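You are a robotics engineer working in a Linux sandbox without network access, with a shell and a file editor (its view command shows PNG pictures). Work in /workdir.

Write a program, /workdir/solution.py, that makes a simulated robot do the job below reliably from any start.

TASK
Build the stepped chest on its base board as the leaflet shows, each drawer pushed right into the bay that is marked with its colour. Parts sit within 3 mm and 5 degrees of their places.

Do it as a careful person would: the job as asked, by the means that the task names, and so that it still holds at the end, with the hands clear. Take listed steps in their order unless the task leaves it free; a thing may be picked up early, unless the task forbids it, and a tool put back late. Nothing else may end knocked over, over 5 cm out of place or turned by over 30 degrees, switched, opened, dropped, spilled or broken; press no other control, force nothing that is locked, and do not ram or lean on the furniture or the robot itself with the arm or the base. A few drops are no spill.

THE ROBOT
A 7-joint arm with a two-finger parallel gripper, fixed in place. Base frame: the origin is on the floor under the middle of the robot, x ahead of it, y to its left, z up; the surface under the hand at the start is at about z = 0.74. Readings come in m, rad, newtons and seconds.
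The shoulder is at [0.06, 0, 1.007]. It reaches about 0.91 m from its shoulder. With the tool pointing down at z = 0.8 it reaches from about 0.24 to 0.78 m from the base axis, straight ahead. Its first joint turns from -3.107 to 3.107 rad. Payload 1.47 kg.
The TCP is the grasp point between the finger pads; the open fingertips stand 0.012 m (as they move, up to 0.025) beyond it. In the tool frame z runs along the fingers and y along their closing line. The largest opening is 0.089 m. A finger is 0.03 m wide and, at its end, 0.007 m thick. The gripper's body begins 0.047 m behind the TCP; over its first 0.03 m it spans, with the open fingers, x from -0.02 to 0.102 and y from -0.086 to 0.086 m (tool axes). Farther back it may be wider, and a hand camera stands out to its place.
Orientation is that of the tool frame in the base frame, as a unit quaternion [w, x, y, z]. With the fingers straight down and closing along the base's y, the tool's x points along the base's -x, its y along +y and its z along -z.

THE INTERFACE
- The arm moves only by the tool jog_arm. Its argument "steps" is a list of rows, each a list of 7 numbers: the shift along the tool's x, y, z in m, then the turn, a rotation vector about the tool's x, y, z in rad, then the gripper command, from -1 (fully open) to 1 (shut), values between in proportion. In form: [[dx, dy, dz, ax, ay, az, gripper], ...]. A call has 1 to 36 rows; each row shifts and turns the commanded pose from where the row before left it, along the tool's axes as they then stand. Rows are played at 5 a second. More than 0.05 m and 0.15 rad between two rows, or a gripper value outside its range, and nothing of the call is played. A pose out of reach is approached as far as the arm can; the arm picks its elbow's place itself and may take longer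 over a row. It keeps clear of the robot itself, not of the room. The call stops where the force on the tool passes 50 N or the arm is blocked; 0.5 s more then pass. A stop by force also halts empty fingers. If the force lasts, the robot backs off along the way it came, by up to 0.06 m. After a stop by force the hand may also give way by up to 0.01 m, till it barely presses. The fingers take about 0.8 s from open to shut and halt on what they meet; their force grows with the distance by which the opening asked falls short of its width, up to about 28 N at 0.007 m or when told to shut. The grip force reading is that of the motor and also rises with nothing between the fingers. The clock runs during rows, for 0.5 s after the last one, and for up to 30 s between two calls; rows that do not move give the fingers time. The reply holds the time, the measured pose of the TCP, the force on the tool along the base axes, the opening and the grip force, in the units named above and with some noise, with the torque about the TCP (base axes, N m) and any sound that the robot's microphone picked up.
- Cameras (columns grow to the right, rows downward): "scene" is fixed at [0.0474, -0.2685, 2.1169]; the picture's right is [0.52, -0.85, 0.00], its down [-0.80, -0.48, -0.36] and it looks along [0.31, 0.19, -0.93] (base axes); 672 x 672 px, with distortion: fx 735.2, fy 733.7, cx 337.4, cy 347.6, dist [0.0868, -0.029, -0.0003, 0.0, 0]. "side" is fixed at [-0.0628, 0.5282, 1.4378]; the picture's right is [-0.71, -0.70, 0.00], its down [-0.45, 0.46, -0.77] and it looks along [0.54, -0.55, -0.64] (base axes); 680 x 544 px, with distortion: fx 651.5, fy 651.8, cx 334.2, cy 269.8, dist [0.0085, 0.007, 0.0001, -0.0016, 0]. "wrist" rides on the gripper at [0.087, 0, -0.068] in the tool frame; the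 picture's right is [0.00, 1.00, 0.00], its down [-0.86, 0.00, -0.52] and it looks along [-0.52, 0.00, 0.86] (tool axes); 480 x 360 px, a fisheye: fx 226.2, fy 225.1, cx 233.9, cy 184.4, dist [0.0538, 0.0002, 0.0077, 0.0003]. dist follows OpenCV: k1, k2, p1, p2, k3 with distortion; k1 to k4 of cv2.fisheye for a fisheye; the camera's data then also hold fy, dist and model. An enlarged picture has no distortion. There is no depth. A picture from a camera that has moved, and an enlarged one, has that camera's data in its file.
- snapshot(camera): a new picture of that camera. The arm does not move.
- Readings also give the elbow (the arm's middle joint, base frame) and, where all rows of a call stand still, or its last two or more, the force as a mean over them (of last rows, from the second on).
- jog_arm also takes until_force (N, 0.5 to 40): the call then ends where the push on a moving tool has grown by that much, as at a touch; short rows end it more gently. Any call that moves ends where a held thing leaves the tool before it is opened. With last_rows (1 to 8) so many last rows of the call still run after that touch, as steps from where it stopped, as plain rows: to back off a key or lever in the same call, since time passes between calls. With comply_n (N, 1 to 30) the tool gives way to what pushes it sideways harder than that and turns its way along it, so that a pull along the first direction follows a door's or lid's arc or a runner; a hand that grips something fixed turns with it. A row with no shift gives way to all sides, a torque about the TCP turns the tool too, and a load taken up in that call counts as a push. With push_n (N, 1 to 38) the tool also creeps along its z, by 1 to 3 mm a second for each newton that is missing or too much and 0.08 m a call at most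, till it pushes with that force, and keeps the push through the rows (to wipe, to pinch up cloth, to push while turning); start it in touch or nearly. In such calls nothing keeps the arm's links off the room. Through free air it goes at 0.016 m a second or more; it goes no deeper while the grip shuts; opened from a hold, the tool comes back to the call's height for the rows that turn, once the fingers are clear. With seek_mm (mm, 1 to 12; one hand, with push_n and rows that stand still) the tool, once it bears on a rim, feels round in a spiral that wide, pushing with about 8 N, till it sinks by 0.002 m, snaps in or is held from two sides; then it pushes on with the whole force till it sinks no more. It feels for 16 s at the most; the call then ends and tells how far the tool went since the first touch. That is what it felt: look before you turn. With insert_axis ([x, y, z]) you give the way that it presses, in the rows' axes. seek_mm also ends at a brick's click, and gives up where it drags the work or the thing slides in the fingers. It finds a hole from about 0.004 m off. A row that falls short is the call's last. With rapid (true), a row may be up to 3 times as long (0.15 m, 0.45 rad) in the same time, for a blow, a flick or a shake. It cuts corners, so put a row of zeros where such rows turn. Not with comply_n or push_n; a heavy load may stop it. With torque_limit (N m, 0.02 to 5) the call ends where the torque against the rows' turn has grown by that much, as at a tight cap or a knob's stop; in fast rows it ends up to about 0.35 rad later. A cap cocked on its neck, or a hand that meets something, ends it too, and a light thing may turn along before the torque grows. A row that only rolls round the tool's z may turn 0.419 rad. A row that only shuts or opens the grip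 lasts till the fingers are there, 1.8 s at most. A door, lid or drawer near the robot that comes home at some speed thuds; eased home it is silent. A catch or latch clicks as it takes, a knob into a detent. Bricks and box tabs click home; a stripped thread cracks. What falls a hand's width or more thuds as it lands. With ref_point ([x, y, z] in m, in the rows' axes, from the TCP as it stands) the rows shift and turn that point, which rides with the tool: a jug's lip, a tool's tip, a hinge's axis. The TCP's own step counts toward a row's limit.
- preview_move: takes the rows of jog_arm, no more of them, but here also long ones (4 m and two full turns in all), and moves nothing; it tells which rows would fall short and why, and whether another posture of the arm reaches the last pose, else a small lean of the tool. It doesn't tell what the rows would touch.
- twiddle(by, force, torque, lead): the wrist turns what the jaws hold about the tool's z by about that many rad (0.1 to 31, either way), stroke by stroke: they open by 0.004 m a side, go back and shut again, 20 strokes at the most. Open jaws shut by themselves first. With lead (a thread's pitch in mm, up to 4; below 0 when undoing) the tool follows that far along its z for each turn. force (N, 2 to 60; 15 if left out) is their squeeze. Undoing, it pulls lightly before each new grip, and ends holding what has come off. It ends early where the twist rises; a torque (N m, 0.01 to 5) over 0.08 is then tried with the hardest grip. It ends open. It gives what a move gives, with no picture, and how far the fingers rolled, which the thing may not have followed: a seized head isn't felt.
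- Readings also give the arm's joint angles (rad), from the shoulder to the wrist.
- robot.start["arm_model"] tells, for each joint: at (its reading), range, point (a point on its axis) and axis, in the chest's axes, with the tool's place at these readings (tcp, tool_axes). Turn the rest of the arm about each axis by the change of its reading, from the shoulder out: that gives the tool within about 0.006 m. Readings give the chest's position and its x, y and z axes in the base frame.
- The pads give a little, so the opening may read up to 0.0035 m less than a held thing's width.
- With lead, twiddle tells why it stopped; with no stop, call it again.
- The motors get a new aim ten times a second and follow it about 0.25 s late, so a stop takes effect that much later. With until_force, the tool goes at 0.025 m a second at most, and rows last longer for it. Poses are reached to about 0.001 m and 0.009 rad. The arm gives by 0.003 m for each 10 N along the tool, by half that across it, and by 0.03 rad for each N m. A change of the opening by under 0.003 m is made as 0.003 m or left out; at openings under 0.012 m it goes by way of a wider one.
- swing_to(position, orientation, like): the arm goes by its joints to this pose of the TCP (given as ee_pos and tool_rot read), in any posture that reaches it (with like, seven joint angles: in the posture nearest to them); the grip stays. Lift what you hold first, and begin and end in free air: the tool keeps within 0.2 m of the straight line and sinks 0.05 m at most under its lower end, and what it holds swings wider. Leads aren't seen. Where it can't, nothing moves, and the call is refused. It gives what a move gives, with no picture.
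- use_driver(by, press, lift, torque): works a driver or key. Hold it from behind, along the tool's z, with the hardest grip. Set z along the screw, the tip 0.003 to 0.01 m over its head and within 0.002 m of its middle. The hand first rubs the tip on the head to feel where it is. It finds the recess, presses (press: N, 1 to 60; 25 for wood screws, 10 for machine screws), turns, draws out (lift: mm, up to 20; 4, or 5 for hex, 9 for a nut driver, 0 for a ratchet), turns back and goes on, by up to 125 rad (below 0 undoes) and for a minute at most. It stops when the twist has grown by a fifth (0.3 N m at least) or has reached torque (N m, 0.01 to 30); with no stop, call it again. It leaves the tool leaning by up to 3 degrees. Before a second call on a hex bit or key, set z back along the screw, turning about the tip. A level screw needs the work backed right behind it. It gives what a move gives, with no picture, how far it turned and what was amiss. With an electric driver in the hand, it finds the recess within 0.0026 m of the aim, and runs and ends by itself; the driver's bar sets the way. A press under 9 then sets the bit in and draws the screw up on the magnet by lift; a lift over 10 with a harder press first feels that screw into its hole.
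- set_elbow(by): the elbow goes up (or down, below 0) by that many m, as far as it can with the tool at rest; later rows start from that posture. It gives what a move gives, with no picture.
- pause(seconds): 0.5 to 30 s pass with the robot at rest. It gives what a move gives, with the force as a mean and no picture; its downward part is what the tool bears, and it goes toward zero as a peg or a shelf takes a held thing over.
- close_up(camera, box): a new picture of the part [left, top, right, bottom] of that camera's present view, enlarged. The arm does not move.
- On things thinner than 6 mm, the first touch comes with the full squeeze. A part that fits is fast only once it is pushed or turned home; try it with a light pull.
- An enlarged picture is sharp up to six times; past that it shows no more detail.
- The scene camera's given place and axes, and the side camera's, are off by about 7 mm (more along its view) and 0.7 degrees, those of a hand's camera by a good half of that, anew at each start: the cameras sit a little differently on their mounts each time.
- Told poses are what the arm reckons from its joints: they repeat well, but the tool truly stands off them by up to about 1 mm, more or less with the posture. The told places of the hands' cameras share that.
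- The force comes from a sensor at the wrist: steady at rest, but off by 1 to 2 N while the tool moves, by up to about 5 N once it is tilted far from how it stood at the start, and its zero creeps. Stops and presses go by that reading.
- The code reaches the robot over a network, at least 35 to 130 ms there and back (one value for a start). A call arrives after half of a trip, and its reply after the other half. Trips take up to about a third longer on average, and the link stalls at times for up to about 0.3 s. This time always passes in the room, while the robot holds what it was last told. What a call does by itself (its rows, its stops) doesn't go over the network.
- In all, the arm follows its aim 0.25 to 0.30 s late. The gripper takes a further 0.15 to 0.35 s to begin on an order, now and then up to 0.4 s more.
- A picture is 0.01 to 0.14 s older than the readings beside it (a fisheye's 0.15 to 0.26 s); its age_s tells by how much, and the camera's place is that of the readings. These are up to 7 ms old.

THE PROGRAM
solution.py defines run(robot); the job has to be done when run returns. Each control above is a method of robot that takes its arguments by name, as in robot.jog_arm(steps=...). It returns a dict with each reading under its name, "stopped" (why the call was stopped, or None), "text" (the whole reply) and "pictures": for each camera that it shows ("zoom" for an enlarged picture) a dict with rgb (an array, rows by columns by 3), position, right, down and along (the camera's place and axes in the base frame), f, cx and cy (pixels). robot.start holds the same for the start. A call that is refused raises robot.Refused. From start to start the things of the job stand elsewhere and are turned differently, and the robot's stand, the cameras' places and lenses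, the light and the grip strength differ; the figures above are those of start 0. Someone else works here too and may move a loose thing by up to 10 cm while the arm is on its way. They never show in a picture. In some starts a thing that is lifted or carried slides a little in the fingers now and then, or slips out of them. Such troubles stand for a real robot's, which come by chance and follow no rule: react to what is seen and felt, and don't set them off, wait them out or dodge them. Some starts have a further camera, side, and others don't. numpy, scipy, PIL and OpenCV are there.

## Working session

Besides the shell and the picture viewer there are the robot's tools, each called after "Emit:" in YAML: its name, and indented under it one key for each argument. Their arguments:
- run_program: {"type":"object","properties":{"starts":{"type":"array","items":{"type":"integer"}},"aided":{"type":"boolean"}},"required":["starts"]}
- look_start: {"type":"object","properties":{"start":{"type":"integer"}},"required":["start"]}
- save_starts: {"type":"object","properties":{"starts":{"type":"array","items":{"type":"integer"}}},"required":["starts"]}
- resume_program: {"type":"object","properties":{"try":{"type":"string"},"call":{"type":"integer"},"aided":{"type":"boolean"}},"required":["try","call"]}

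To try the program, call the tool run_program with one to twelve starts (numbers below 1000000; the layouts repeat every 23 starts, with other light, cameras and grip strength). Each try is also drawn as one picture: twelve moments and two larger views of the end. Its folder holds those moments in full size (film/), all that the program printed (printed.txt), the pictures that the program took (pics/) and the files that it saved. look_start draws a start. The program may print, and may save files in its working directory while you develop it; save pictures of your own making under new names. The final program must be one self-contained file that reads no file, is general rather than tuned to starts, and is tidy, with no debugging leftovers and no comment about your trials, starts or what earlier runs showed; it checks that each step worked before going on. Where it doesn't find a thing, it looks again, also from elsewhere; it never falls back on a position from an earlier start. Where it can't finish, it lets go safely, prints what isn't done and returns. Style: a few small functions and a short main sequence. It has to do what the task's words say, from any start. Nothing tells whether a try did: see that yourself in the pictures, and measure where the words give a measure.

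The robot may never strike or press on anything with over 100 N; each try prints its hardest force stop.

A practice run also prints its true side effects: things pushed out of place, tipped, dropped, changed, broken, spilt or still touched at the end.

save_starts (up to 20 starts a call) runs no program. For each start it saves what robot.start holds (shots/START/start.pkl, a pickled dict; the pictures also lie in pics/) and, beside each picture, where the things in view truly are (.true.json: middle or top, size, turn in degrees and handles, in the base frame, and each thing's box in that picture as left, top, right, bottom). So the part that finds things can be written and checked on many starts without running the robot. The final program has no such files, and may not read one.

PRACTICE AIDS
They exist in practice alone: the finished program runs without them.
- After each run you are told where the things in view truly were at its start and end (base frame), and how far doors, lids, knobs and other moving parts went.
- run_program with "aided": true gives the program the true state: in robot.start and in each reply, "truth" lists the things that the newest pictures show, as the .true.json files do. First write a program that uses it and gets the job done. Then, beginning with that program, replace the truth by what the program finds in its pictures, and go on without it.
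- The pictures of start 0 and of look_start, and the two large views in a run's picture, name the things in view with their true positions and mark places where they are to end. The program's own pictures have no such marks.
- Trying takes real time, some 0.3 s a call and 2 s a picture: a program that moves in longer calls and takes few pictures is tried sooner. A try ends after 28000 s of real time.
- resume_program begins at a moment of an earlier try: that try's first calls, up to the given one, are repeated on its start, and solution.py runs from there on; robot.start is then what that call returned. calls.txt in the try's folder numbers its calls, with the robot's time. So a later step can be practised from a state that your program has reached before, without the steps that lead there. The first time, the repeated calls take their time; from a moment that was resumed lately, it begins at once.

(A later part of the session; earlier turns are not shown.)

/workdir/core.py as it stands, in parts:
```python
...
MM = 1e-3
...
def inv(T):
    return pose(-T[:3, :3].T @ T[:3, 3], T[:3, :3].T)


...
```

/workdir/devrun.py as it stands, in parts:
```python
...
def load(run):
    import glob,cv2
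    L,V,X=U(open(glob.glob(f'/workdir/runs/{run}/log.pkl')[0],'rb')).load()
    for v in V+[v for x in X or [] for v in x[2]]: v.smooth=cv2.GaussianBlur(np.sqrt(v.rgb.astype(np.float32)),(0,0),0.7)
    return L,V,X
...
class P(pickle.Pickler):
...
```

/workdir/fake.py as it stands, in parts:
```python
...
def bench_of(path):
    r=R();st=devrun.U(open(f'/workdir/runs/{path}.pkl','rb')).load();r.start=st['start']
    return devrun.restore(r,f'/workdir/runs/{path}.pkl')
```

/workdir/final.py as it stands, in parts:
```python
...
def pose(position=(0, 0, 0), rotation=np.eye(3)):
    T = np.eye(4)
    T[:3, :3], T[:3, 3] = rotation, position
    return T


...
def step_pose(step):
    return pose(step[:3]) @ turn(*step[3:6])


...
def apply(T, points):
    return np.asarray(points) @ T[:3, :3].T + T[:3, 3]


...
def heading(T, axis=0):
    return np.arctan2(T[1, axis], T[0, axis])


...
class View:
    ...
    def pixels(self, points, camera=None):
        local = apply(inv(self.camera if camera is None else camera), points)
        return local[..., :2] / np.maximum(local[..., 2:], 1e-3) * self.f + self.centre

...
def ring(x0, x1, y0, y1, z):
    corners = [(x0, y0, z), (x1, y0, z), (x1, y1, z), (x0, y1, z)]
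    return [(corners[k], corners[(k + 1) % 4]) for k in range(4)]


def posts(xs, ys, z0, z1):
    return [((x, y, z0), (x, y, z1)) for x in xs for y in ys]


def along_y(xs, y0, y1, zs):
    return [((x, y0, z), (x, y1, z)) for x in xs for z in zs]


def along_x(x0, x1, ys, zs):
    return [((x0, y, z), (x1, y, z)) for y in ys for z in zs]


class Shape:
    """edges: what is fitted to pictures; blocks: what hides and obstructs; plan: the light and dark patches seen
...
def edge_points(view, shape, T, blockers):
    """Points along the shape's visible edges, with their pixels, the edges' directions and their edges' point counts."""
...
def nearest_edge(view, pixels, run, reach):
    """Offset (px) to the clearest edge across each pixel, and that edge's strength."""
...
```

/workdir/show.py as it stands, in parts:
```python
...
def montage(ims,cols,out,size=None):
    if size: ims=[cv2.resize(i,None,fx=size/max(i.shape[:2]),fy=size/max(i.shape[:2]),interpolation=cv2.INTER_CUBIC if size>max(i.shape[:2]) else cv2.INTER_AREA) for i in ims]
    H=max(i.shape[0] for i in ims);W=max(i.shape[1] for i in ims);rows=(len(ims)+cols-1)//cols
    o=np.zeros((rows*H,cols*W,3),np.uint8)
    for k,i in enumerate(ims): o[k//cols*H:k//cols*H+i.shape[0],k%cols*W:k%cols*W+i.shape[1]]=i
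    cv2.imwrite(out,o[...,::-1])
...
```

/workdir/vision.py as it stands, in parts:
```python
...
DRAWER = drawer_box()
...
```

Emit:
run_program:
  starts: [0,1,2,3,5,6]

```text
start 0: the program ran to its end; ended at 1031 s after 677 calls; force stops 0; side effects: none; picture: runs/026_start0/film.png
truly, at the start (base frame, m): tall end upright middle [0.686, 0.182, 0.819], turned -61.0 degrees; tall inner upright middle [0.736, 0.093, 0.819], turned -61.0 degrees; medium upright middle [0.662, 0.224, 0.797], turned -61.0 degrees; short upright middle [0.711, 0.138, 0.775], turned -61.0 degrees; tall back panel middle [0.648, -0.281, 0.807], turned -90.0 degrees; medium back panel middle [0.648, -0.212, 0.787], turned -90.0 degrees; short back panel middle [0.647, -0.351, 0.775], turned -90.0 degrees; wide top board middle [0.335, 0.253, 0.764], turned -88.0 degrees; narrow top board middle [0.338, 0.15, 0.764], turned -88.0 degrees; narrow top board middle [0.341, 0.057, 0.764], turned -88.0 degrees; crest strip middle [0.647, -0.421, 0.77], turned -90.0 degrees; blue chest drawer middle [0.496, -0.339, 0.758], turned 99.0 degrees; shelf board middle [0.458, 0.334, 0.763], turned -68.0 degrees; blue chest drawer middle [0.347, -0.231, 0.758], turned -82.0 degrees; shelf board middle [0.49, 0.255, 0.763], turned -68.0 degrees; blue chest drawer middle [0.348, -0.447, 0.758], turned -79.0 degrees
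truly, at the end (base frame, m): tall end upright middle [0.516, 0.056, 0.819], turned -90.0 degrees; tall inner upright middle [0.516, -0.003, 0.819], turned -90.0 degrees; medium upright middle [0.516, -0.06, 0.797], turned -90.0 degrees; short upright middle [0.516, -0.115, 0.775], turned -90.0 degrees; tall back panel middle [0.553, 0.028, 0.821], turned -90.0 degrees; medium back panel middle [0.553, -0.03, 0.799], turned -91.0 degrees; short back panel middle [0.553, -0.087, 0.777], turned -91.0 degrees; wide top board middle [0.516, 0.027, 0.888], turned -90.0 degrees; narrow top board middle [0.515, -0.035, 0.844], turned -90.0 degrees; narrow top board middle [0.516, -0.092, 0.8], turned -90.0 degrees; crest strip middle [0.648, -0.422, 0.77], turned -90.0 degrees; blue chest drawer middle [0.505, 0.028, 0.776], turned -90.0 degrees; shelf board middle [0.511, 0.027, 0.843], turned -90.0 degrees; blue chest drawer middle [0.346, -0.05, 0.758], turned -90.0 degrees; shelf board middle [0.512, 0.027, 0.799], turned -90.0 degrees; blue chest drawer middle [0.505, 0.027, 0.82], turned -90.0 degrees
built 14 | left bay drawer: it slipped out of the fingers @392  | left bay drawer: it is not seen in its place @438  | left bay drawer: the fingers did not close on it @446  | left bay drawer: it is not where it was @482  | left bay drawer: it did not go in @566  | left bay drawer: the arm did not arrive (out of reach) @595  ['TROUBLE it was not found'] cpu 62

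start 1: the program ran to its end; ended at 1347 s after 822 calls; force stops 0; side effects: none; picture: runs/026_start1/film.png
truly, at the start (base frame, m): tall end upright middle [0.748, 0.235, 0.819], turned -66.0 degrees; tall inner upright middle [0.789, 0.142, 0.819], turned -66.0 degrees; medium upright middle [0.729, 0.279, 0.797], turned -66.0 degrees; short upright middle [0.768, 0.189, 0.775], turned -66.0 degrees; tall back panel middle [0.712, -0.211, 0.807], turned -100.0 degrees; medium back panel middle [0.724, -0.142, 0.787], turned -100.0 degrees; short back panel middle [0.699, -0.28, 0.775], turned -100.0 degrees; wide top board middle [0.396, 0.358, 0.764], turned -89.0 degrees; narrow top board middle [0.398, 0.255, 0.764], turned -89.0 degrees; narrow top board middle [0.4, 0.162, 0.764], turned -89.0 degrees; crest strip middle [0.687, -0.348, 0.77], turned -100.0 degrees; blue chest drawer middle [0.54, -0.307, 0.758], turned -34.0 degrees; shelf board middle [0.555, 0.4, 0.763], turned -91.0 degrees; blue chest drawer middle [0.419, -0.243, 0.758], turned -92.0 degrees; shelf board middle [0.553, 0.315, 0.763], turned -91.0 degrees; blue chest drawer middle [0.403, -0.454, 0.758], turned -84.0 degrees
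truly, at the end (base frame, m): tall end upright middle [0.566, 0.055, 0.819], turned -90.0 degrees; tall inner upright middle [0.566, -0.004, 0.819], turned -90.0 degrees; medium upright middle [0.566, -0.061, 0.797], turned -90.0 degrees; short upright middle [0.566, -0.117, 0.775], turned -90.0 degrees; tall back panel middle [0.603, 0.026, 0.821], turned 90.0 degrees; medium back panel middle [0.603, -0.031, 0.799], turned -90.0 degrees; short back panel middle [0.603, -0.088, 0.777], turned -90.0 degrees; wide top board middle [0.566, 0.026, 0.888], turned -90.0 degrees; narrow top board middle [0.566, -0.036, 0.844], turned -90.0 degrees; narrow top board middle [0.567, -0.093, 0.8], turned -90.0 degrees; crest strip middle [0.594, 0.027, 0.9], turned -90.0 degrees; blue chest drawer middle [0.554, 0.027, 0.864], turned -90.0 degrees; shelf board middle [0.562, 0.026, 0.843], turned -90.0 degrees; blue chest drawer middle [0.554, 0.026, 0.82], turned -89.0 degrees; shelf board middle [0.561, -0.031, 0.799], turned -90.0 degrees; blue chest drawer middle [0.555, 0.026, 0.776], turned -90.0 degrees
built 20 | tall back panel: it slipped out of the fingers @143  | shelf board: it slipped out of the fingers @470  | shelf board: it slipped out of the fingers @512  | left bay drawer: it is not where it was @599  [] cpu 73

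start 2: the program ran to its end; ended at 619 s after 382 calls; force stops 0; side effects: none; picture: runs/026_start2/film.png
truly, at the start (base frame, m): tall end upright middle [0.667, 0.249, 0.819], turned -71.0 degrees; tall inner upright middle [0.701, 0.153, 0.819], turned -71.0 degrees; medium upright middle [0.651, 0.294, 0.797], turned -71.0 degrees; short upright middle [0.683, 0.202, 0.775], turned -71.0 degrees; tall back panel middle [0.621, -0.237, 0.807], turned -85.0 degrees; medium back panel middle [0.615, -0.168, 0.787], turned -85.0 degrees; short back panel middle [0.628, -0.307, 0.775], turned -85.0 degrees; wide top board middle [0.323, 0.389, 0.764], turned -90.0 degrees; narrow top board middle [0.323, 0.285, 0.764], turned -90.0 degrees; narrow top board middle [0.324, 0.192, 0.764], turned -90.0 degrees; crest strip middle [0.634, -0.377, 0.77], turned -85.0 degrees; blue chest drawer middle [0.498, -0.231, 0.758], turned -109.0 degrees; shelf board middle [0.438, 0.476, 0.763], turned -65.0 degrees; blue chest drawer middle [0.355, -0.119, 0.758], turned -124.0 degrees; shelf board middle [0.474, 0.399, 0.763], turned -65.0 degrees; blue chest drawer middle [0.363, -0.325, 0.758], turned 57.0 degrees
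truly, at the end (base frame, m): tall end upright middle [0.515, 0.156, 0.819], turned -90.0 degrees; tall inner upright middle [0.515, 0.097, 0.819], turned -89.0 degrees; medium upright middle [0.515, 0.04, 0.797], turned -90.0 degrees; short upright middle [0.516, -0.015, 0.775], turned -90.0 degrees; tall back panel middle [0.552, 0.128, 0.821], turned -90.0 degrees; medium back panel middle [0.552, 0.071, 0.799], turned -90.0 degrees; short back panel middle [0.641, -0.23, 0.775], turned -88.0 degrees; wide top board middle [0.323, 0.389, 0.764], turned -90.0 degrees; narrow top board middle [0.323, 0.285, 0.764], turned -90.0 degrees; narrow top board middle [0.324, 0.192, 0.764], turned -90.0 degrees; crest strip middle [0.643, -0.3, 0.77], turned -88.0 degrees; blue chest drawer middle [0.498, -0.231, 0.758], turned -109.0 degrees; shelf board middle [0.438, 0.476, 0.763], turned -65.0 degrees; blue chest drawer middle [0.355, -0.119, 0.758], turned -124.0 degrees; shelf board middle [0.474, 0.399, 0.763], turned -65.0 degrees; blue chest drawer middle [0.363, -0.325, 0.758], turned 57.0 degrees
built 6 | short back panel: it is not where it was @172  ['TROUBLE it lies where the hand cannot get at it'] cpu 82

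start 3: the program ran to its end; ended at 1411 s after 851 calls; force stops 0; side effects: none; picture: runs/026_start3/film.png
truly, at the start (base frame, m): tall end upright middle [0.764, 0.299, 0.819], turned -55.0 degrees; tall inner upright middle [0.823, 0.216, 0.819], turned -55.0 degrees; medium upright middle [0.736, 0.338, 0.797], turned -55.0 degrees; short upright middle [0.793, 0.258, 0.775], turned -55.0 degrees; tall back panel middle [0.673, -0.248, 0.807], turned -94.0 degrees; medium back panel middle [0.678, -0.178, 0.787], turned -94.0 degrees; short back panel middle [0.669, -0.318, 0.775], turned -94.0 degrees; wide top board middle [0.394, 0.438, 0.764], turned -91.0 degrees; narrow top board middle [0.393, 0.335, 0.764], turned -91.0 degrees; narrow top board middle [0.391, 0.242, 0.764], turned -91.0 degrees; crest strip middle [0.664, -0.388, 0.77], turned -94.0 degrees; blue chest drawer middle [0.559, -0.197, 0.758], turned -91.0 degrees; shelf board middle [0.564, 0.478, 0.763], turned -77.0 degrees; blue chest drawer middle [0.436, -0.123, 0.758], turned 84.0 degrees; shelf board middle [0.584, 0.395, 0.763], turned -77.0 degrees; blue chest drawer middle [0.399, -0.358, 0.758], turned -72.0 degrees
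truly, at the end (base frame, m): tall end upright middle [0.566, 0.156, 0.819], turned -90.0 degrees; tall inner upright middle [0.566, 0.097, 0.819], turned -90.0 degrees; medium upright middle [0.566, 0.04, 0.797], turned -90.0 degrees; short upright middle [0.566, -0.015, 0.775], turned -90.0 degrees; tall back panel middle [0.603, 0.127, 0.821], turned -90.0 degrees; medium back panel middle [0.603, 0.07, 0.799], turned -90.0 degrees; short back panel middle [0.603, 0.013, 0.777], turned -90.0 degrees; wide top board middle [0.566, 0.127, 0.888], turned -90.0 degrees; narrow top board middle [0.567, 0.064, 0.844], turned -90.0 degrees; narrow top board middle [0.566, 0.008, 0.8], turned -90.0 degrees; crest strip middle [0.594, 0.126, 0.9], turned -90.0 degrees; blue chest drawer middle [0.555, 0.127, 0.82], turned -90.0 degrees; shelf board middle [0.561, 0.127, 0.843], turned -90.0 degrees; blue chest drawer middle [0.555, 0.127, 0.776], turned -90.0 degrees; shelf board middle [0.561, 0.07, 0.799], turned 90.0 degrees; blue chest drawer middle [0.555, 0.127, 0.864], turned -90.0 degrees
built 20 | narrow top board: it slipped out of the fingers @278  | shelf board: it slipped out of the fingers @400  | shelf board: it slipped out of the fingers @494  | left bay drawer: it is not where it was @621  | left bay drawer: it slipped out of the fingers @690  [] cpu 70

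start 5: the program ran to its end; ended at 1522 s after 979 calls; force stops 0; side effects: none; picture: runs/026_start5/film.png
truly, at the start (base frame, m): tall end upright middle [0.662, 0.192, 0.819], turned -61.0 degrees; tall inner upright middle [0.712, 0.103, 0.819], turned -61.0 degrees; medium upright middle [0.639, 0.234, 0.797], turned -61.0 degrees; short upright middle [0.687, 0.148, 0.775], turned -61.0 degrees; tall back panel middle [0.604, -0.389, 0.807], turned -89.0 degrees; medium back panel middle [0.603, -0.319, 0.787], turned -89.0 degrees; short back panel middle [0.605, -0.459, 0.775], turned -89.0 degrees; wide top board middle [0.374, 0.235, 0.764], turned -100.0 degrees; narrow top board middle [0.357, 0.133, 0.764], turned -100.0 degrees; narrow top board middle [0.342, 0.042, 0.764], turned -100.0 degrees; crest strip middle [0.605, -0.529, 0.77], turned -89.0 degrees; blue chest drawer middle [0.489, -0.367, 0.758], turned -105.0 degrees; shelf board middle [0.481, 0.332, 0.763], turned -78.0 degrees; blue chest drawer middle [0.355, -0.236, 0.758], turned 173.0 degrees; shelf board middle [0.498, 0.249, 0.763], turned -78.0 degrees; blue chest drawer middle [0.376, -0.477, 0.758], turned 16.0 degrees
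truly, at the end (base frame, m): tall end upright middle [0.516, 0.006, 0.819], turned -90.0 degrees; tall inner upright middle [0.516, -0.053, 0.819], turned -90.0 degrees; medium upright middle [0.516, -0.11, 0.797], turned -90.0 degrees; short upright middle [0.516, -0.165, 0.775], turned -90.0 degrees; tall back panel middle [0.553, -0.022, 0.821], turned 90.0 degrees; medium back panel middle [0.553, -0.079, 0.799], turned -90.0 degrees; short back panel middle [0.553, -0.137, 0.777], turned 90.0 degrees; wide top board middle [0.516, -0.023, 0.888], turned -90.0 degrees; narrow top board middle [0.516, -0.142, 0.8], turned -91.0 degrees; narrow top board middle [0.516, -0.085, 0.844], turned -90.0 degrees; crest strip middle [0.605, -0.529, 0.77], turned -90.0 degrees; blue chest drawer middle [0.505, -0.022, 0.864], turned -90.0 degrees; shelf board middle [0.512, -0.079, 0.799], turned -90.0 degrees; blue chest drawer middle [0.505, -0.023, 0.776], turned -90.0 degrees; shelf board middle [0.512, -0.022, 0.843], turned -90.0 degrees; blue chest drawer middle [0.504, -0.022, 0.82], turned -90.0 degrees
built 17 | tall back panel: it slipped out of the fingers @151  | medium back panel: it slipped out of the fingers @283  | middle bay drawer: it slipped out of the fingers @626  | middle bay drawer: it is not seen in its place @726  | middle bay drawer: the fingers did not close on it @734  ['TROUBLE it was not found'] cpu 122

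start 6: the program ran to its end; ended at 1401 s after 857 calls; force stops 2, the hardest at 66 N; side effects: none; picture: runs/026_start6/film.png
truly, at the start (base frame, m): tall end upright middle [0.665, 0.326, 0.819], turned -88.0 degrees; tall inner upright middle [0.669, 0.224, 0.819], turned -88.0 degrees; medium upright middle [0.663, 0.374, 0.797], turned -88.0 degrees; short upright middle [0.667, 0.276, 0.775], turned -88.0 degrees; tall back panel middle [0.656, -0.316, 0.807], turned -94.0 degrees; medium back panel middle [0.661, -0.246, 0.787], turned -94.0 degrees; short back panel middle [0.651, -0.386, 0.775], turned -94.0 degrees; wide top board middle [0.408, 0.421, 0.764], turned -88.0 degrees; narrow top board middle [0.411, 0.317, 0.764], turned -88.0 degrees; narrow top board middle [0.415, 0.225, 0.764], turned -88.0 degrees; crest strip middle [0.647, -0.456, 0.77], turned -94.0 degrees; blue chest drawer middle [0.541, -0.318, 0.758], turned -90.0 degrees; shelf board middle [0.518, 0.378, 0.763], turned -80.0 degrees; blue chest drawer middle [0.411, -0.175, 0.758], turned 135.0 degrees; shelf board middle [0.533, 0.294, 0.763], turned -80.0 degrees; blue chest drawer middle [0.445, -0.474, 0.758], turned 18.0 degrees
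truly, at the end (base frame, m): tall end upright middle [0.566, 0.055, 0.819], turned -90.0 degrees; tall inner upright middle [0.566, -0.004, 0.819], turned -90.0 degrees; medium upright middle [0.566, -0.061, 0.797], turned -90.0 degrees; short upright middle [0.566, -0.116, 0.775], turned -90.0 degrees; tall back panel middle [0.603, 0.027, 0.821], turned -90.0 degrees; medium back panel middle [0.603, -0.03, 0.799], turned -90.0 degrees; short back panel middle [0.603, -0.088, 0.777], turned -90.0 degrees; wide top board middle [0.566, 0.027, 0.888], turned -90.0 degrees; narrow top board middle [0.565, -0.093, 0.8], turned -90.0 degrees; narrow top board middle [0.566, -0.037, 0.844], turned -90.0 degrees; crest strip middle [0.643, -0.456, 0.77], turned -94.0 degrees; blue chest drawer middle [0.436, 0.075, 0.756], turned 90.0 degrees; shelf board middle [0.56, -0.031, 0.799], turned -90.0 degrees; blue chest drawer middle [0.416, -0.101, 0.758], turned -98.0 degrees; shelf board middle [0.561, 0.027, 0.799], turned -90.0 degrees; blue chest drawer middle [0.377, -0.489, 0.758], turned 11.0 degrees
built 13 | narrow top board: it slipped out of the fingers @210  | left bay drawer: it is not where it was @403  | left bay drawer: it slipped out of the fingers @415  | left bay drawer: the arm did not arrive (out of reach) @422  | left bay drawer: the fingers met something @460  | left bay drawer: the arm did not arrive (out of reach) @497  | left bay drawer: the fingers met something @535  | left bay drawer: the fingers met something @573  | left bay drawer: the arm did not arrive (stopped in row 14: the force on the tool passed its limit at 66 N (the readings are from after the stop); the commanded pose is now the measured one) @655  | left bay drawer: the arm did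 not arrive (stopped in row 14: the ['TROUBLE it could not be fitted'] cpu 100
```

```bash
cd /workdir; for s in 0 5 6; do echo "== $s"; awk '/^!!/{p=1} p' runs/026_start$s/dbg.txt | grep -v -E '^(narrow|shelf|wide|short|medium|tall).*cp[0-9]+@' | cut -c1-520; done; echo == 2; tail -n 7 runs/026_start2/dbg.txt | cut -c1-600
```

```text
== 0
!! left bay drawer: it slipped out of the fingers @392 w28.1 [ 128. -188.   46.] left bay  0.88 c27h20 held 0.75 SLID 0.90 [-0.1  1.6 -0.1  7.5  1.2  1. ] push 1.4 ok 0.92 3.1 [-0.  -3.1  0. ]exam 0.71 0.51 0.69 0.43 [-57. -16.  69.] [-0.02, -0.04, 1.0] 
!! left bay drawer: it is not seen in its place @438 w70.1 [ -52. -110.  311.] 
  restage w46 lean 1.20 0.33 to [  20. -170.   28.] [ 0. -1.  0.] @440 left bay  0.70 w-33.7 
!! left bay drawer: the fingers did not close on it @446 w12.7 [-56. -71.  68.] hunt0 0.74 exam 0.85 0.28 0.69 0.36 [ 147. -164.   -1.] [-0.0, -0.0, 1.0] left bay  0.03 
!! left bay drawer: it is not where it was @482 w58.8 [ 147. -196.   65.] hunt1 0.81 exam 0.80 0.27 0.59 0.37 [ 220. -175.   -0.] [-0.0, -0.0, 1.0] left bay  0.90 c19h0 held 0.60 SLID 0.94 [  0.2   1.2  -0.1 -37.8  -1.   -0.9] left 63.9 [-1. -1. -1.] held 0.37 SLID 0.97 [ 0.1 -0.2  0.  43.   0.1  0. ] left 65.6 [-1. -1. -0.] held 0.93 left 65.7 [-1. -1. -1.] held 0.45 SLID 0.94 [-0.1  1.5 -0.7 65.  -0.  -0.5] left 65.2 [-0. -1. -1.] held 0.94 left 64.6 [-1. -1. -1.] held 0.38 SLID 0.96 [-0.   0.9 -0.4 66.3 -0.1 -0.
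!! left bay drawer: it did not go in @566 w46.8 [ -57. -135.   81.] c8h0 held 0.60 SLID 0.87 [-0.   0.3  0.  32.9 -0.9  0.7] left 1.2 [ 0. -1.  0.] exam 0.78 0.27 0.61 0.41 [  20. -170.    1.] [0.01, 0.01, 1.0] left bay  0.91 
!! left bay drawer: the arm did not arrive (out of reach) @595 w58.8 [  19. -203.   65.] TROUBLE it was not found
cpx@ 677
cpu 62
== 5
!! tall back panel: it slipped out of the fingers @151 w0.0 [ 37.  74. 220.] hunt0 1.00 exam 0.93 0.81 0.90 0.83 [ 39. 142. -16.] [0.02, -1.0, 0.0] 
  restage w53 lean 0.40 1.17 to [308.  90.  49.] [-0. -0. -1.] @184 tall back 0.82 c20h60 held 0.62 SLID 0.72 [ 0.3 -0.7 -0.4 -5.8 -0.8  1.1] left 26.9 [ 0. -0.  0.] held 0.63 SLID 0.88 [ 0.3  1.5  0.7 44.  -1.3  0.9] left 25.9 [ 0. -0.  0.] held 0.72 left 26.1 [1. 0. 0.] held 0.76 left 2.4 exam 0.85 0.90 0.90 0.85 [309.  91.  49.] [-0.0, -0.02, 1.0] tall back 0.86 c24h60 held 0.93 ok 0.97 0.6 [-0.   0.1 -0. ] cp5@275 v52
medium ba 0.91 
!! medium back panel: it slipped out of the fingers @283 w0.0 [241.  90. 111.] hunt1 0.65 hunt2 0.81 exam 0.91 0.87 0.86 0.91 [240.  89.  29.] [0.0, -0.0, 1.0] medium ba 0.93 c21h0 held 0.94 left 2.1 ok 0.94 0.6 [0.  0.1 0. ] cp6@349 v62
left bay  0.91 c14h20 held 0.71 SLID 0.98 [ 0.   2.1 -0.3  5.6 -0.2  0.8] push -0.3 ok 0.97 0.3 [-0.2  0.1  0. ] cp14@560 v94
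left bay  0.90 c26h20 held 0.65 SLID 0.77 [  0.2  -0.1   0.1 -54.1  -0.3   1. ] push 1.0 ok 0.77 2.5 [-1.4 -1.9 -0.2] cp15@585 v98
left bay  0.91 c24h20 held 0.74 SLID 0.94 [-0.1  1.9 -0.2  7.1 -0.1  2.7] push 1.7 ok 0.60 1.0 [ 0.3 -0.9 -0. ] cp16@616 v102
middle ba 0.93 c22h20 
!! middle bay drawer: it slipped out of the fingers @626 w7.6 [238. -96.  64.] middle ba 0.87 c17h20 held 0.78 SLID 0.95 [ 0.1  2.  -0.2  5.2 -0.9  1.1] push 0.6 ok 1.00 1.1 [-0.8 -0.7  0.1] cp17@653 v107
hunt3 0.82 exam 0.85 0.28 0.60 0.43 [293. -39.  -0.] [0.01, 0.0, 1.0] middle ba 0.98 c19h20 held 0.80 SLID 0.98 [0.3 1.6 0.2 3.4 1.2 0.3] push 1.9 ok 0.95 3.1 [-0.7 -3.  -0.1]exam 0.87 0.46 0.89 0.34 [ -1. -16.  68.] [0.01, 0.0, -1.0] 
!! middle bay drawer: it is not seen in its place @726 w70.3 [ -16. -109.  312.] 
  restage w46 lean 1.20 0.38 to [ -20. -170.   28.] [ 0. -1.  0.] @728 middle ba 0.72 w-33.5 
!! middle bay drawer: the fingers did not close on it @734 w12.9 [ -1. -71.  66.] hunt4 0.11 hunt5 0.17 hunt6 0.49 hunt7 0.21 hunt8 0.46 hunt9 0.38 hunt10 0.42 hunt11 0.44 hunt12 0.28 hunt13 0.26 hunt14 0.34 hunt15 0.36 hunt16 0.39 hunt17 0.34 hunt18 0.20 hunt19 0.30 TROUBLE it was not found
cpx@ 979
cpu 122
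== 6
!! narrow top board: it slipped out of the fingers @210 w6.8 [-174.  -96.   65.] narrow to 0.97 c34h20 held 0.65 SLID 0.99 [-0.4  0.1 -3.3 60.4  0.3 -2.5] ok 1.00 0.9 [-0.2  0.   0.7] cp8@237 v45
hunt0 0.87 exam 0.94 0.95 0.52 0.59 [-222. -145.    5.] [0.0, 0.01, -1.0] narrow to 0.69 c17h140 held 0.89 ok 0.99 1.2 [0.  0.3 0.8] cp9@291 v54
left bay  0.09 
!! left bay drawer: it is not where it was @403 w58.8 [ 476. -109.   67.] left bay  0.87 c21h20 
!! left bay drawer: it slipped out of the fingers @415 w36.0 [  -7. -147.   66.] 
  restage w46 lean 0.00 0.00 to [ -20. -170.    0.] [-0.  0.  1.] @417 left bay  0.89 
!! left bay drawer: the arm did not arrive (out of reach) @422 w59.6 [ 115. -123.   48.] hunt1 0.84 exam 0.77 0.26 0.56 0.37 [ 144. -153.   -0.] [0.01, -0.0, 1.0] 
  restage w46 lean 0.01 0.00 to [ 144. -153.    0.] [-0.  0.  1.] @455 left bay  0.63 
!! left bay drawer: the fingers met something @460 w58.8 [ 127. -134.   49.] hunt2 0.86 exam 0.75 0.27 0.54 0.41 [ 144. -153.   -0.] [0.01, -0.0, 1.0] 
  restage w46 lean 0.01 0.00 to [ 144. -153.    0.] [-0.  0.  1.] @493 left bay  0.48 
!! left bay drawer: the arm did not arrive (out of reach) @497 w59.6 [ 126. -132.   47.] hunt3 0.84 exam 0.77 0.18 0.55 0.39 [ 144. -153.   -0.] [0.01, -0.0, 1.0] 
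  restage w46 lean 0.01 0.00 to [ 144. -153.    0.] [-0.  0.  1.] @530 left bay  0.63 
!! left bay drawer: the fingers met something @535 w59.2 [ 136. -143.   49.] hunt4 0.84 exam 0.79 0.29 0.61 0.39 [ 144. -153.   -0.] [0.01, -0.0, 1.0] 
  restage w46 lean 0.01 0.00 to [ 144. -153.    0.] [-0.  0.  1.] @568 left bay  0.59 
!! left bay drawer: the fingers met something @573 w58.8 [ 134. -143.   30.] hunt5 0.81 exam 0.84 0.24 0.64 0.43 [ 142. -155.   -1.] [0.0, -0.0, 1.0] 
  restage w46 lean 0.00 0.00 to [ 144. -153.    0.] [-0.  0.  1.] @606 left bay  0.58 c18h0 held 0.60 SLID 0.69 [  0.4   0.2   1.3 -10.7   0.2  -0.4] left 1.6 [0. 0. 0.] exam 0.81 0.29 0.65 0.39 [ 144. -155.   -1.] [0.0, -0.01, 1.0] left bay  0.96 c13h0 
!! left bay drawer: the arm did not arrive (stopped in row 14: the force on the tool passed its limit at 66 N (the readings are from after the stop); the commanded pose is now the measured one) @655 w46.7 [ -57. -137.   43.] c6h20 held 0.17 SLID 0.35 [  0.    4.4  -5.7 156.8   0.5  -0.3] SLID 1.00 [ -0.4  10.2  -1.  594.9   1.2  -2.4] left 5.8 [-0. -0. -0.] exam 0.21 0.23 0.20 0.28 [ -59. -172.    1.] [0.01, 0.09, 1.0] hunt6 0.78 exam 0.71 0.40 0.49 0.55 [ -62. -186.   16.] [-0.0, 0.68, 0.73] 
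  restage w46 lean 0.00 0.75 to [ 144. -153.    0.] [-0.  0.  1.] @710 left bay  0.79 c13h20 held 0.91 left 1.1 [0. 0. 1.] exam 0.82 0.31 0.68 0.41 [ 145. -154.   -0.] [0.0, 0.01, 1.0] left bay  0.90 c13h0 
!! left bay drawer: the arm did not arrive (stopped in row 14: the force on the tool passed its limit at 54 N (the readings are from after the stop); the commanded pose is now the measured one) @752 w46.7 [ -57. -136.   43.] c6h20 held 0.25 SLID 0.41 [  0.2   3.9  -4.2 176.2   1.   -1.1] SLID 0.94 [ -0.4  10.   -1.2 564.7   1.1  -2.5] left 5.8 [-0. -1.  0.] exam 0.21 0.28 0.19 0.29 [ -59. -172.    1.] [0.03, 0.09, 1.0] hunt7 0.76 exam 0.80 0.44 0.60 0.55 [ -60. -186.   17.] [0.0, 0.68, 0.73] 
  restage w46 lean 0.00 0.75 to [ 144. -153.    0.] [-0.  0.  1.] @807 left bay  0.78 c13h0 held 0.90 exam 0.78 0.27 0.63 0.41 [ 144. -154.   -1.] [0.0, 0.0, 1.0] left bay  0.87 c13h20 
!! left bay drawer: it slipped out of the fingers @855 w30.0 [  32. -160.   65.] TROUBLE it could not be fitted
cpx@ 857
cpu 100
== 2
medium ba 0.84 c21h0 held 0.93 ok 0.96 0.5 [ 0.  -0.1 -0. ] cp6@168 v36
short bac 0.34 
!! short back panel: it is not where it was @172 w16.0 [379. 115.  93.] hunt0 0.76 exam 0.58 0.64 0.64 0.58 [237.  94.  -7.] [-0.03, 0.31, -0.95] 
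  drag [ 0. 90.  0.] hunt1 0.49 hunt2 0.51 hunt3 0.57 hunt4 0.57 hunt5 0.49 hunt6 0.65 exam 0.34 0.38 0.38 0.34 [ 277. -120.   -7.] [0.0, -0.11, -0.99] hunt7 0.76 exam 0.64 0.75 0.73 0.67 [87. 20. 20.] [0.03, -0.08, -1.0] 
  drag [111. -46.   0.] hunt8 0.79 exam 0.58 0.56 0.65 0.53 [196.  34. -21.] [0.01, -0.96, -0.27] TROUBLE it lies where the hand cannot get at it
cpx@ 382
cpu 82
```

```bash
cd /workdir; awk '$1>=592 && $1<=596' runs/026_start0/trace.txt | cut -c1-200; awk '$1>=418 && $1<=422' runs/026_start6/trace.txt | cut -c1-200; grep -h 'fall short' runs/026*/trace.txt | cut -c1-260 | sort -k2 | awk 'NR%6==1' | head -8; cat > t21.py <<'E'
import devrun,fake
from t_surv import montage
from skills import *
L,V,X_=devrun.load('026_start5');b=fake.bench_of('026_start5/cpx')
print([(round(f.pose[0,3],3),round(f.pose[1,3],3),round(heading(f.pose),2)) for f in b.fixtures if f.name=='rails'])
print(np.round(b.arm.model['range'],2).tolist())
for i,x in enumerate(X_): print(i,x[1].round(2).tolist(),end=' ')
c=[x for x in X_ if np.linalg.norm(x[1][:2]-[.385,.11])<.06 or np.linalg.norm(x[1][:2]-[.565,.29])<.06]
montage([v.rgb for x in c for v in x[2][:4:2]+x[2][4:]],3,'m0.png')
E
python3 t21.py
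```

```text
592 swing_to grip/travel/swing p[ 383.7  -64.  1070.3] q-1.44 -0.88 0.79 2.17 0.58 1.66 2.33 w54.7 F[ 0.4 -1.   0.4]  
593 jog_arm grip/travel/dropping p[313.5 -49.1 827.1] q-0.34 -0.73 0.26 3.16 0.44 0.48 2.65 w58.8 F[ 0.6 -0.9  0. ]  
595 jog_arm take/grip/dropping p[313.  -49.5 823.6] q-0.36 -0.72 0.31 3.16 0.50 0.46 2.62 w58.8 F[ 0.6 -1.2  0.1]  
596 jog_arm fit/back_off/set_opening p[313.  -49.4 823.6] q-0.36 -0.72 0.30 3.16 0.50 0.46 2.62 w66.7 F[ 0.5 -1.1 -0.1]  
418 jog_arm take/grip/travel p[ 409.6  -23.2 1069.4] q-0.27 -0.45 0.16 2.17 0.07 1.41 3.00 w58.4 F[ 0.1 -0.2 -0.6]  
419 swing_to grip/travel/swing p[ 440.6 -143.4 1069.9] q-0.34 -0.24 -0.01 2.00 -0.01 1.39 1.99 w58.4 F[-0.2  0.  -0.2]  
420 jog_arm grip/travel/dropping p[ 440.4 -143.3  823. ] q-0.34 0.04 -0.02 2.46 -0.00 0.64 1.99 w58.4 F[-0.2  0.2 -0.3]  
422 jog_arm take/grip/dropping p[ 441.4 -145.1  807.2] q-0.35 0.08 -0.02 2.46 0.01 0.60 1.98 w59.6 F[-3.9 -1.5 10.1]  
358 would fall short: row 13, 14, 15, 16, 17, 18, 19, 20, 21, 22 (row 13: joint 7 at its end (1 is at the shoulder); short by 0.006 m and 0.052 rad; another posture of the arm reaches the last pose)
538 would fall short: row 18, 19, 20, 21, 22 (row 18: joint 7 at its end (1 is at the shoulder); short by 0.005 m and 0.087 rad; another posture of the arm reaches the last pose)
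[(np.float64(0.374), np.float64(0.236), np.float64(-1.74)), (np.float64(0.357), np.float64(0.134), np.float64(-1.74)), (np.float64(0.342), np.float64(0.042), np.float64(-1.74)), (np.float64(0.515), np.float64(0.166), np.float64(-1.37)), (np.float64(0.498), np.float64(0.249), np.float64(-1.37)), (np.float64(0.481), np.float64(0.333), np.float64(-1.37))]
[[-3.05, 3.05], [-2.02, 2.06], [-3.05, 3.05], [-0.05, 3.16], [-3.05, 3.05], [-1.66, 3.11], [-3.05, 3.05]]
0 [0.59, -0.12, 0.98] 1 [0.6, -0.32, 0.87] 2 [0.56, -0.28, 0.76] 3 [0.42, -0.32, 0.82] 4 [0.44, -0.08, 0.82] 5 [0.39, -0.08, 0.76] 6 [0.57, -0.08, 0.76] 7 [0.39, 0.12, 0.76] 8 [0.38, -0.28, 0.76] 9 [0.57, 0.12, 0.76] 10 [0.56, -0.28, 0.76] 11 [0.75, -0.08, 0.76] 12 [0.75, 0.12, 0.76] 13 [0.74, -0.28, 0.76] 14 [0.39, 0.32, 0.76] 15 [0.38, -0.48, 0.76] 16 [0.57, 0.32, 0.76] 17 [0.56, -0.48, 0.76] 18 [0.75, 0.32, 0.76] 19 [0.74, -0.48, 0.76] 
```

View /workdir/m0.png

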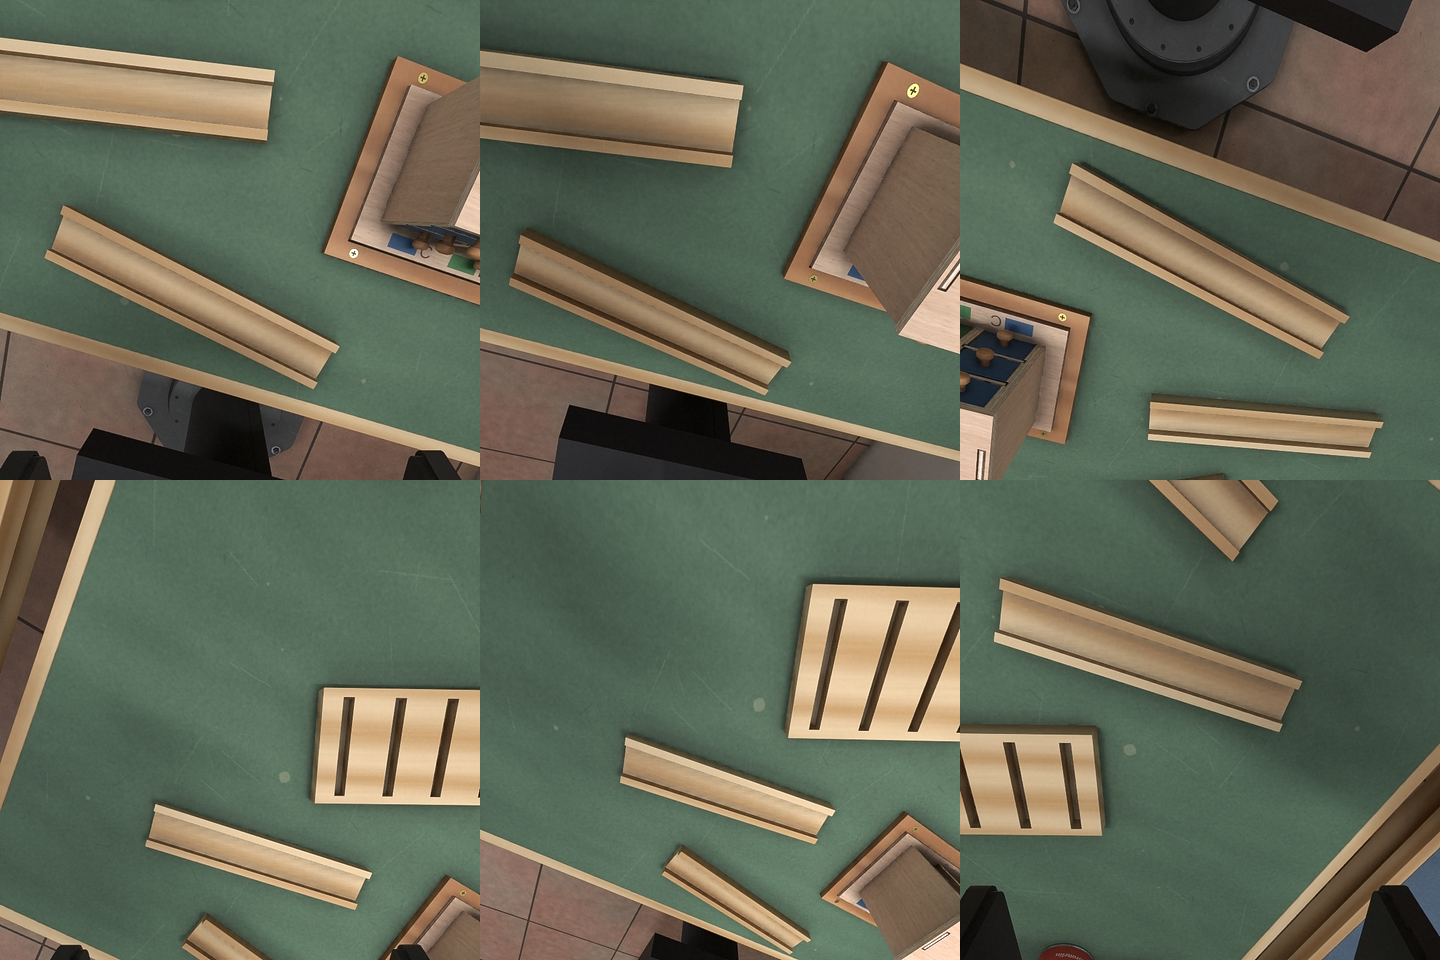

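```bash
cd /workdir; cat > pfit.py <<'E'
import devrun,fake
from t_surv import montage
from skills import *
def pfit(make,p,sets,reaches=(3,2,1.2,.8,.6),blockers=(),fixed=(),out=None,prior=np.r_[.02,.02,.02,.002,.002,.002]):
    """sets: [(views,T)]"""
    keys=[k for k in p if k not in fixed];Ts=[T for _,T in sets]
    for reach in reaches:
        sh=make(**p);obs=[]
        for n,(vs,_) in enumerate(sets):
            for v in vs:
                pts,px,run,cnt=edge_points(v,sh,Ts[n],blockers)
                if not len(pts): continue
                a,d=sh.edges[:,0],sh.edges[:,1]-sh.edges[:,0]
                t=((pts[:,None]-a)*d).sum(-1)/((d*d).sum(-1)+1e-15);e=np.linalg.norm(a+np.clip(t,0,1)[...,None]*d-pts[:,None],axis=-1).argmin(1);t=t[np.arange(len(e)),e][:,None]
                sc=v.f/apply(inv(v.camera)@Ts[n],pts)[:,2]*MM
                off,st,nr=nearest_edge(v,px,run,np.maximum(reach*sc,1.5));obs.append((n,v,e,t,px+nr*off[:,None],nr,np.minimum(st/.5,1)/sc,st))
        def res(x):
            E=make(**{**p,**{k:p[k]+d for k,d in zip(keys,x)}}).edges;S=x[len(keys):].reshape(-1,6);P=[T@step_pose(s*MM) for T,s in zip(Ts,S)]
            return np.concatenate([((v.pixels(apply(P[n],E[e,0]*(1-t)+E[e,1]*t))-q)*nr).sum(1)*w for n,v,e,t,q,nr,w,_ in obs]+[x[:len(keys)]*.05,(S*prior).ravel()])
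        r=least_squares(res,np.zeros(len(keys)+6*len(Ts)),loss='cauchy',f_scale=reach*.3,max_nfev=8);x=r.x
        p={**p,**{k:p[k]+d for k,d in zip(keys,x)}};Ts=[T@step_pose(s*MM) for T,s in zip(Ts,x[len(keys):].reshape(-1,6))]
    print({k:round(float(v),2) for k,v in p.items()})
    e=np.concatenate([o[2] for o in obs]);st=np.concatenate([o[7] for o in obs]);ok=(abs(r.fun[:len(e)])<.35)&(st>.15)
    print('weak',[(( sh.edges[k]/MM).round().astype(int).tolist(),round(float(ok[e==k].mean()),2)) for k in np.unique(e) if ok[e==k].mean()<.65])
    if out:
        ims=[]
        for (vs,_),T in zip(sets,Ts):
            for v in vs:
                im=cv2.resize(v.rgb,None,fx=1.1,fy=1.1)
                for q in (edge_points(v,make(**p),T,blockers)[1]+.5)*1.1-.5: cv2.circle(im,tuple((q*16).astype(int)),12,(0,255,255),-1,cv2.LINE_AA,4)
                ims.append(im)
        montage([ims[i] for i in out],3,'m0.png')
    return p,Ts
E
cat > t21.py <<'E'
from pfit import *
L,V,X_=devrun.load('026_start5');b=fake.bench_of('026_start5/cpx')
R=[f.pose for f in b.fixtures if f.name=='rails']
def make(l,o,i,h,f):
    return Shape(ring(-l,l,i,o,h)+ring(-l,l,-o,-i,h)+along_x(-l,l,(-o,o),[0])+along_x(-l,l,(-i,i),[f])+along_y((-l,l),-i,i,[f]),[(-l,l,i,o,0,h),(-l,l,-o,-i,0,h),(-l,l,-o,o,0,f)])
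for k,l,vs in ((1,140,X_[7][2]+X_[14][2]),(4,128,X_[9][2]+X_[16][2])):
    T=R[k].copy();T[2,3]=b.floor
    if k==1:T[:2,3]=(R[0][:2,3]+R[2][:2,3])/2+(R[0][:2,3]-R[2][:2,3])*.03
    p,Ts=pfit(make,dict(l=l,o=22,i=14,h=20,f=6),[(vs,T)],(10,8,5,3,2,1.2,.8),out=[0,2,4,5,6,9],prior=np.r_[.02,.02,5,5,5,.002]);print([(inv(Ts[0])@P)[:2,3].round(4)*1e3 for P in R[k-1:k+2]])
# drawer
sets=[]
for run in ('026_start5','026_start6','026_start0'):
    L,V,_=devrun.load(run)
    ex=[l for l in L if l['shape'] is DRAWER and len(l['ids'])>=4 and l['sup']>.74 and l['T'][2,2]>.99 and l['T'][2,3]<.745]
    sets+=[([V[i] for i in l['ids']],l['T']) for l in ex[:3]]
print(len(sets))
def make(fw,ft,fh,bw,iw,bh,ln,bk,cw,cl):
    e=ring(-fw,fw,0,ft,fh)+along_y((-bw,bw),ft+1,cl,[bh])+along_y((-iw,iw),ft+1,bk,[bh])+along_x(-iw,iw,[bk],[bh])+along_x(-cw,cw,[ln],[bh])+posts((-fw,fw),(0,ft),0,fh)+along_y((-bw,bw),ft+1,cl,[0])+along_x(-fw,fw,[0],[0])+along_x(-cw,cw,[ln],[0])
    return Shape(e,[(-fw,fw,0,ft,0,fh),(-bw,bw,0,ln,0,bh),(-6.5,6.5,-14,0,12,25)])
pfit(make,dict(fw=23.2,ft=6,fh=37,bw=23.2,iw=19.3,bh=32,ln=77.5,bk=73,cw=20,cl=72),sets,fixed=('cw','cl'),out=[0,1,2,3,4,9],prior=np.r_[.02,.02,1,.2,.2,.002])
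E
python3 t21.py
```

```text
{'l': 135.12, 'o': 20.57, 'i': 20.49, 'h': -2.27, 'f': 1.3}
weak [([[-135, -21, 1], [135, -21, 1]], 0.35), ([[-135, 21, 1], [135, 21, 1]], 0.38)]
[array([-98.2,   0.9]), array([5.5, 1.1]), array([98.5,  1.3])]
{'l': 124.84, 'o': 20.21, 'i': 20.01, 'h': 1.25, 'f': -10.0}
weak [([[-125, -20, -10], [125, -20, -10]], 0.5), ([[-125, 20, -10], [125, 20, -10]], 0.53)]
[array([85., -4.]), array([-0.2, -4.1]), array([-85.2,  -4.1])]
7
{'fw': 23.25, 'ft': 5.72, 'fh': 36.16, 'bw': 23.4, 'iw': 19.5, 'bh': 30.43, 'ln': 78.35, 'bk': 72.77, 'cw': 20.0, 'cl': 72.0}
weak []
```

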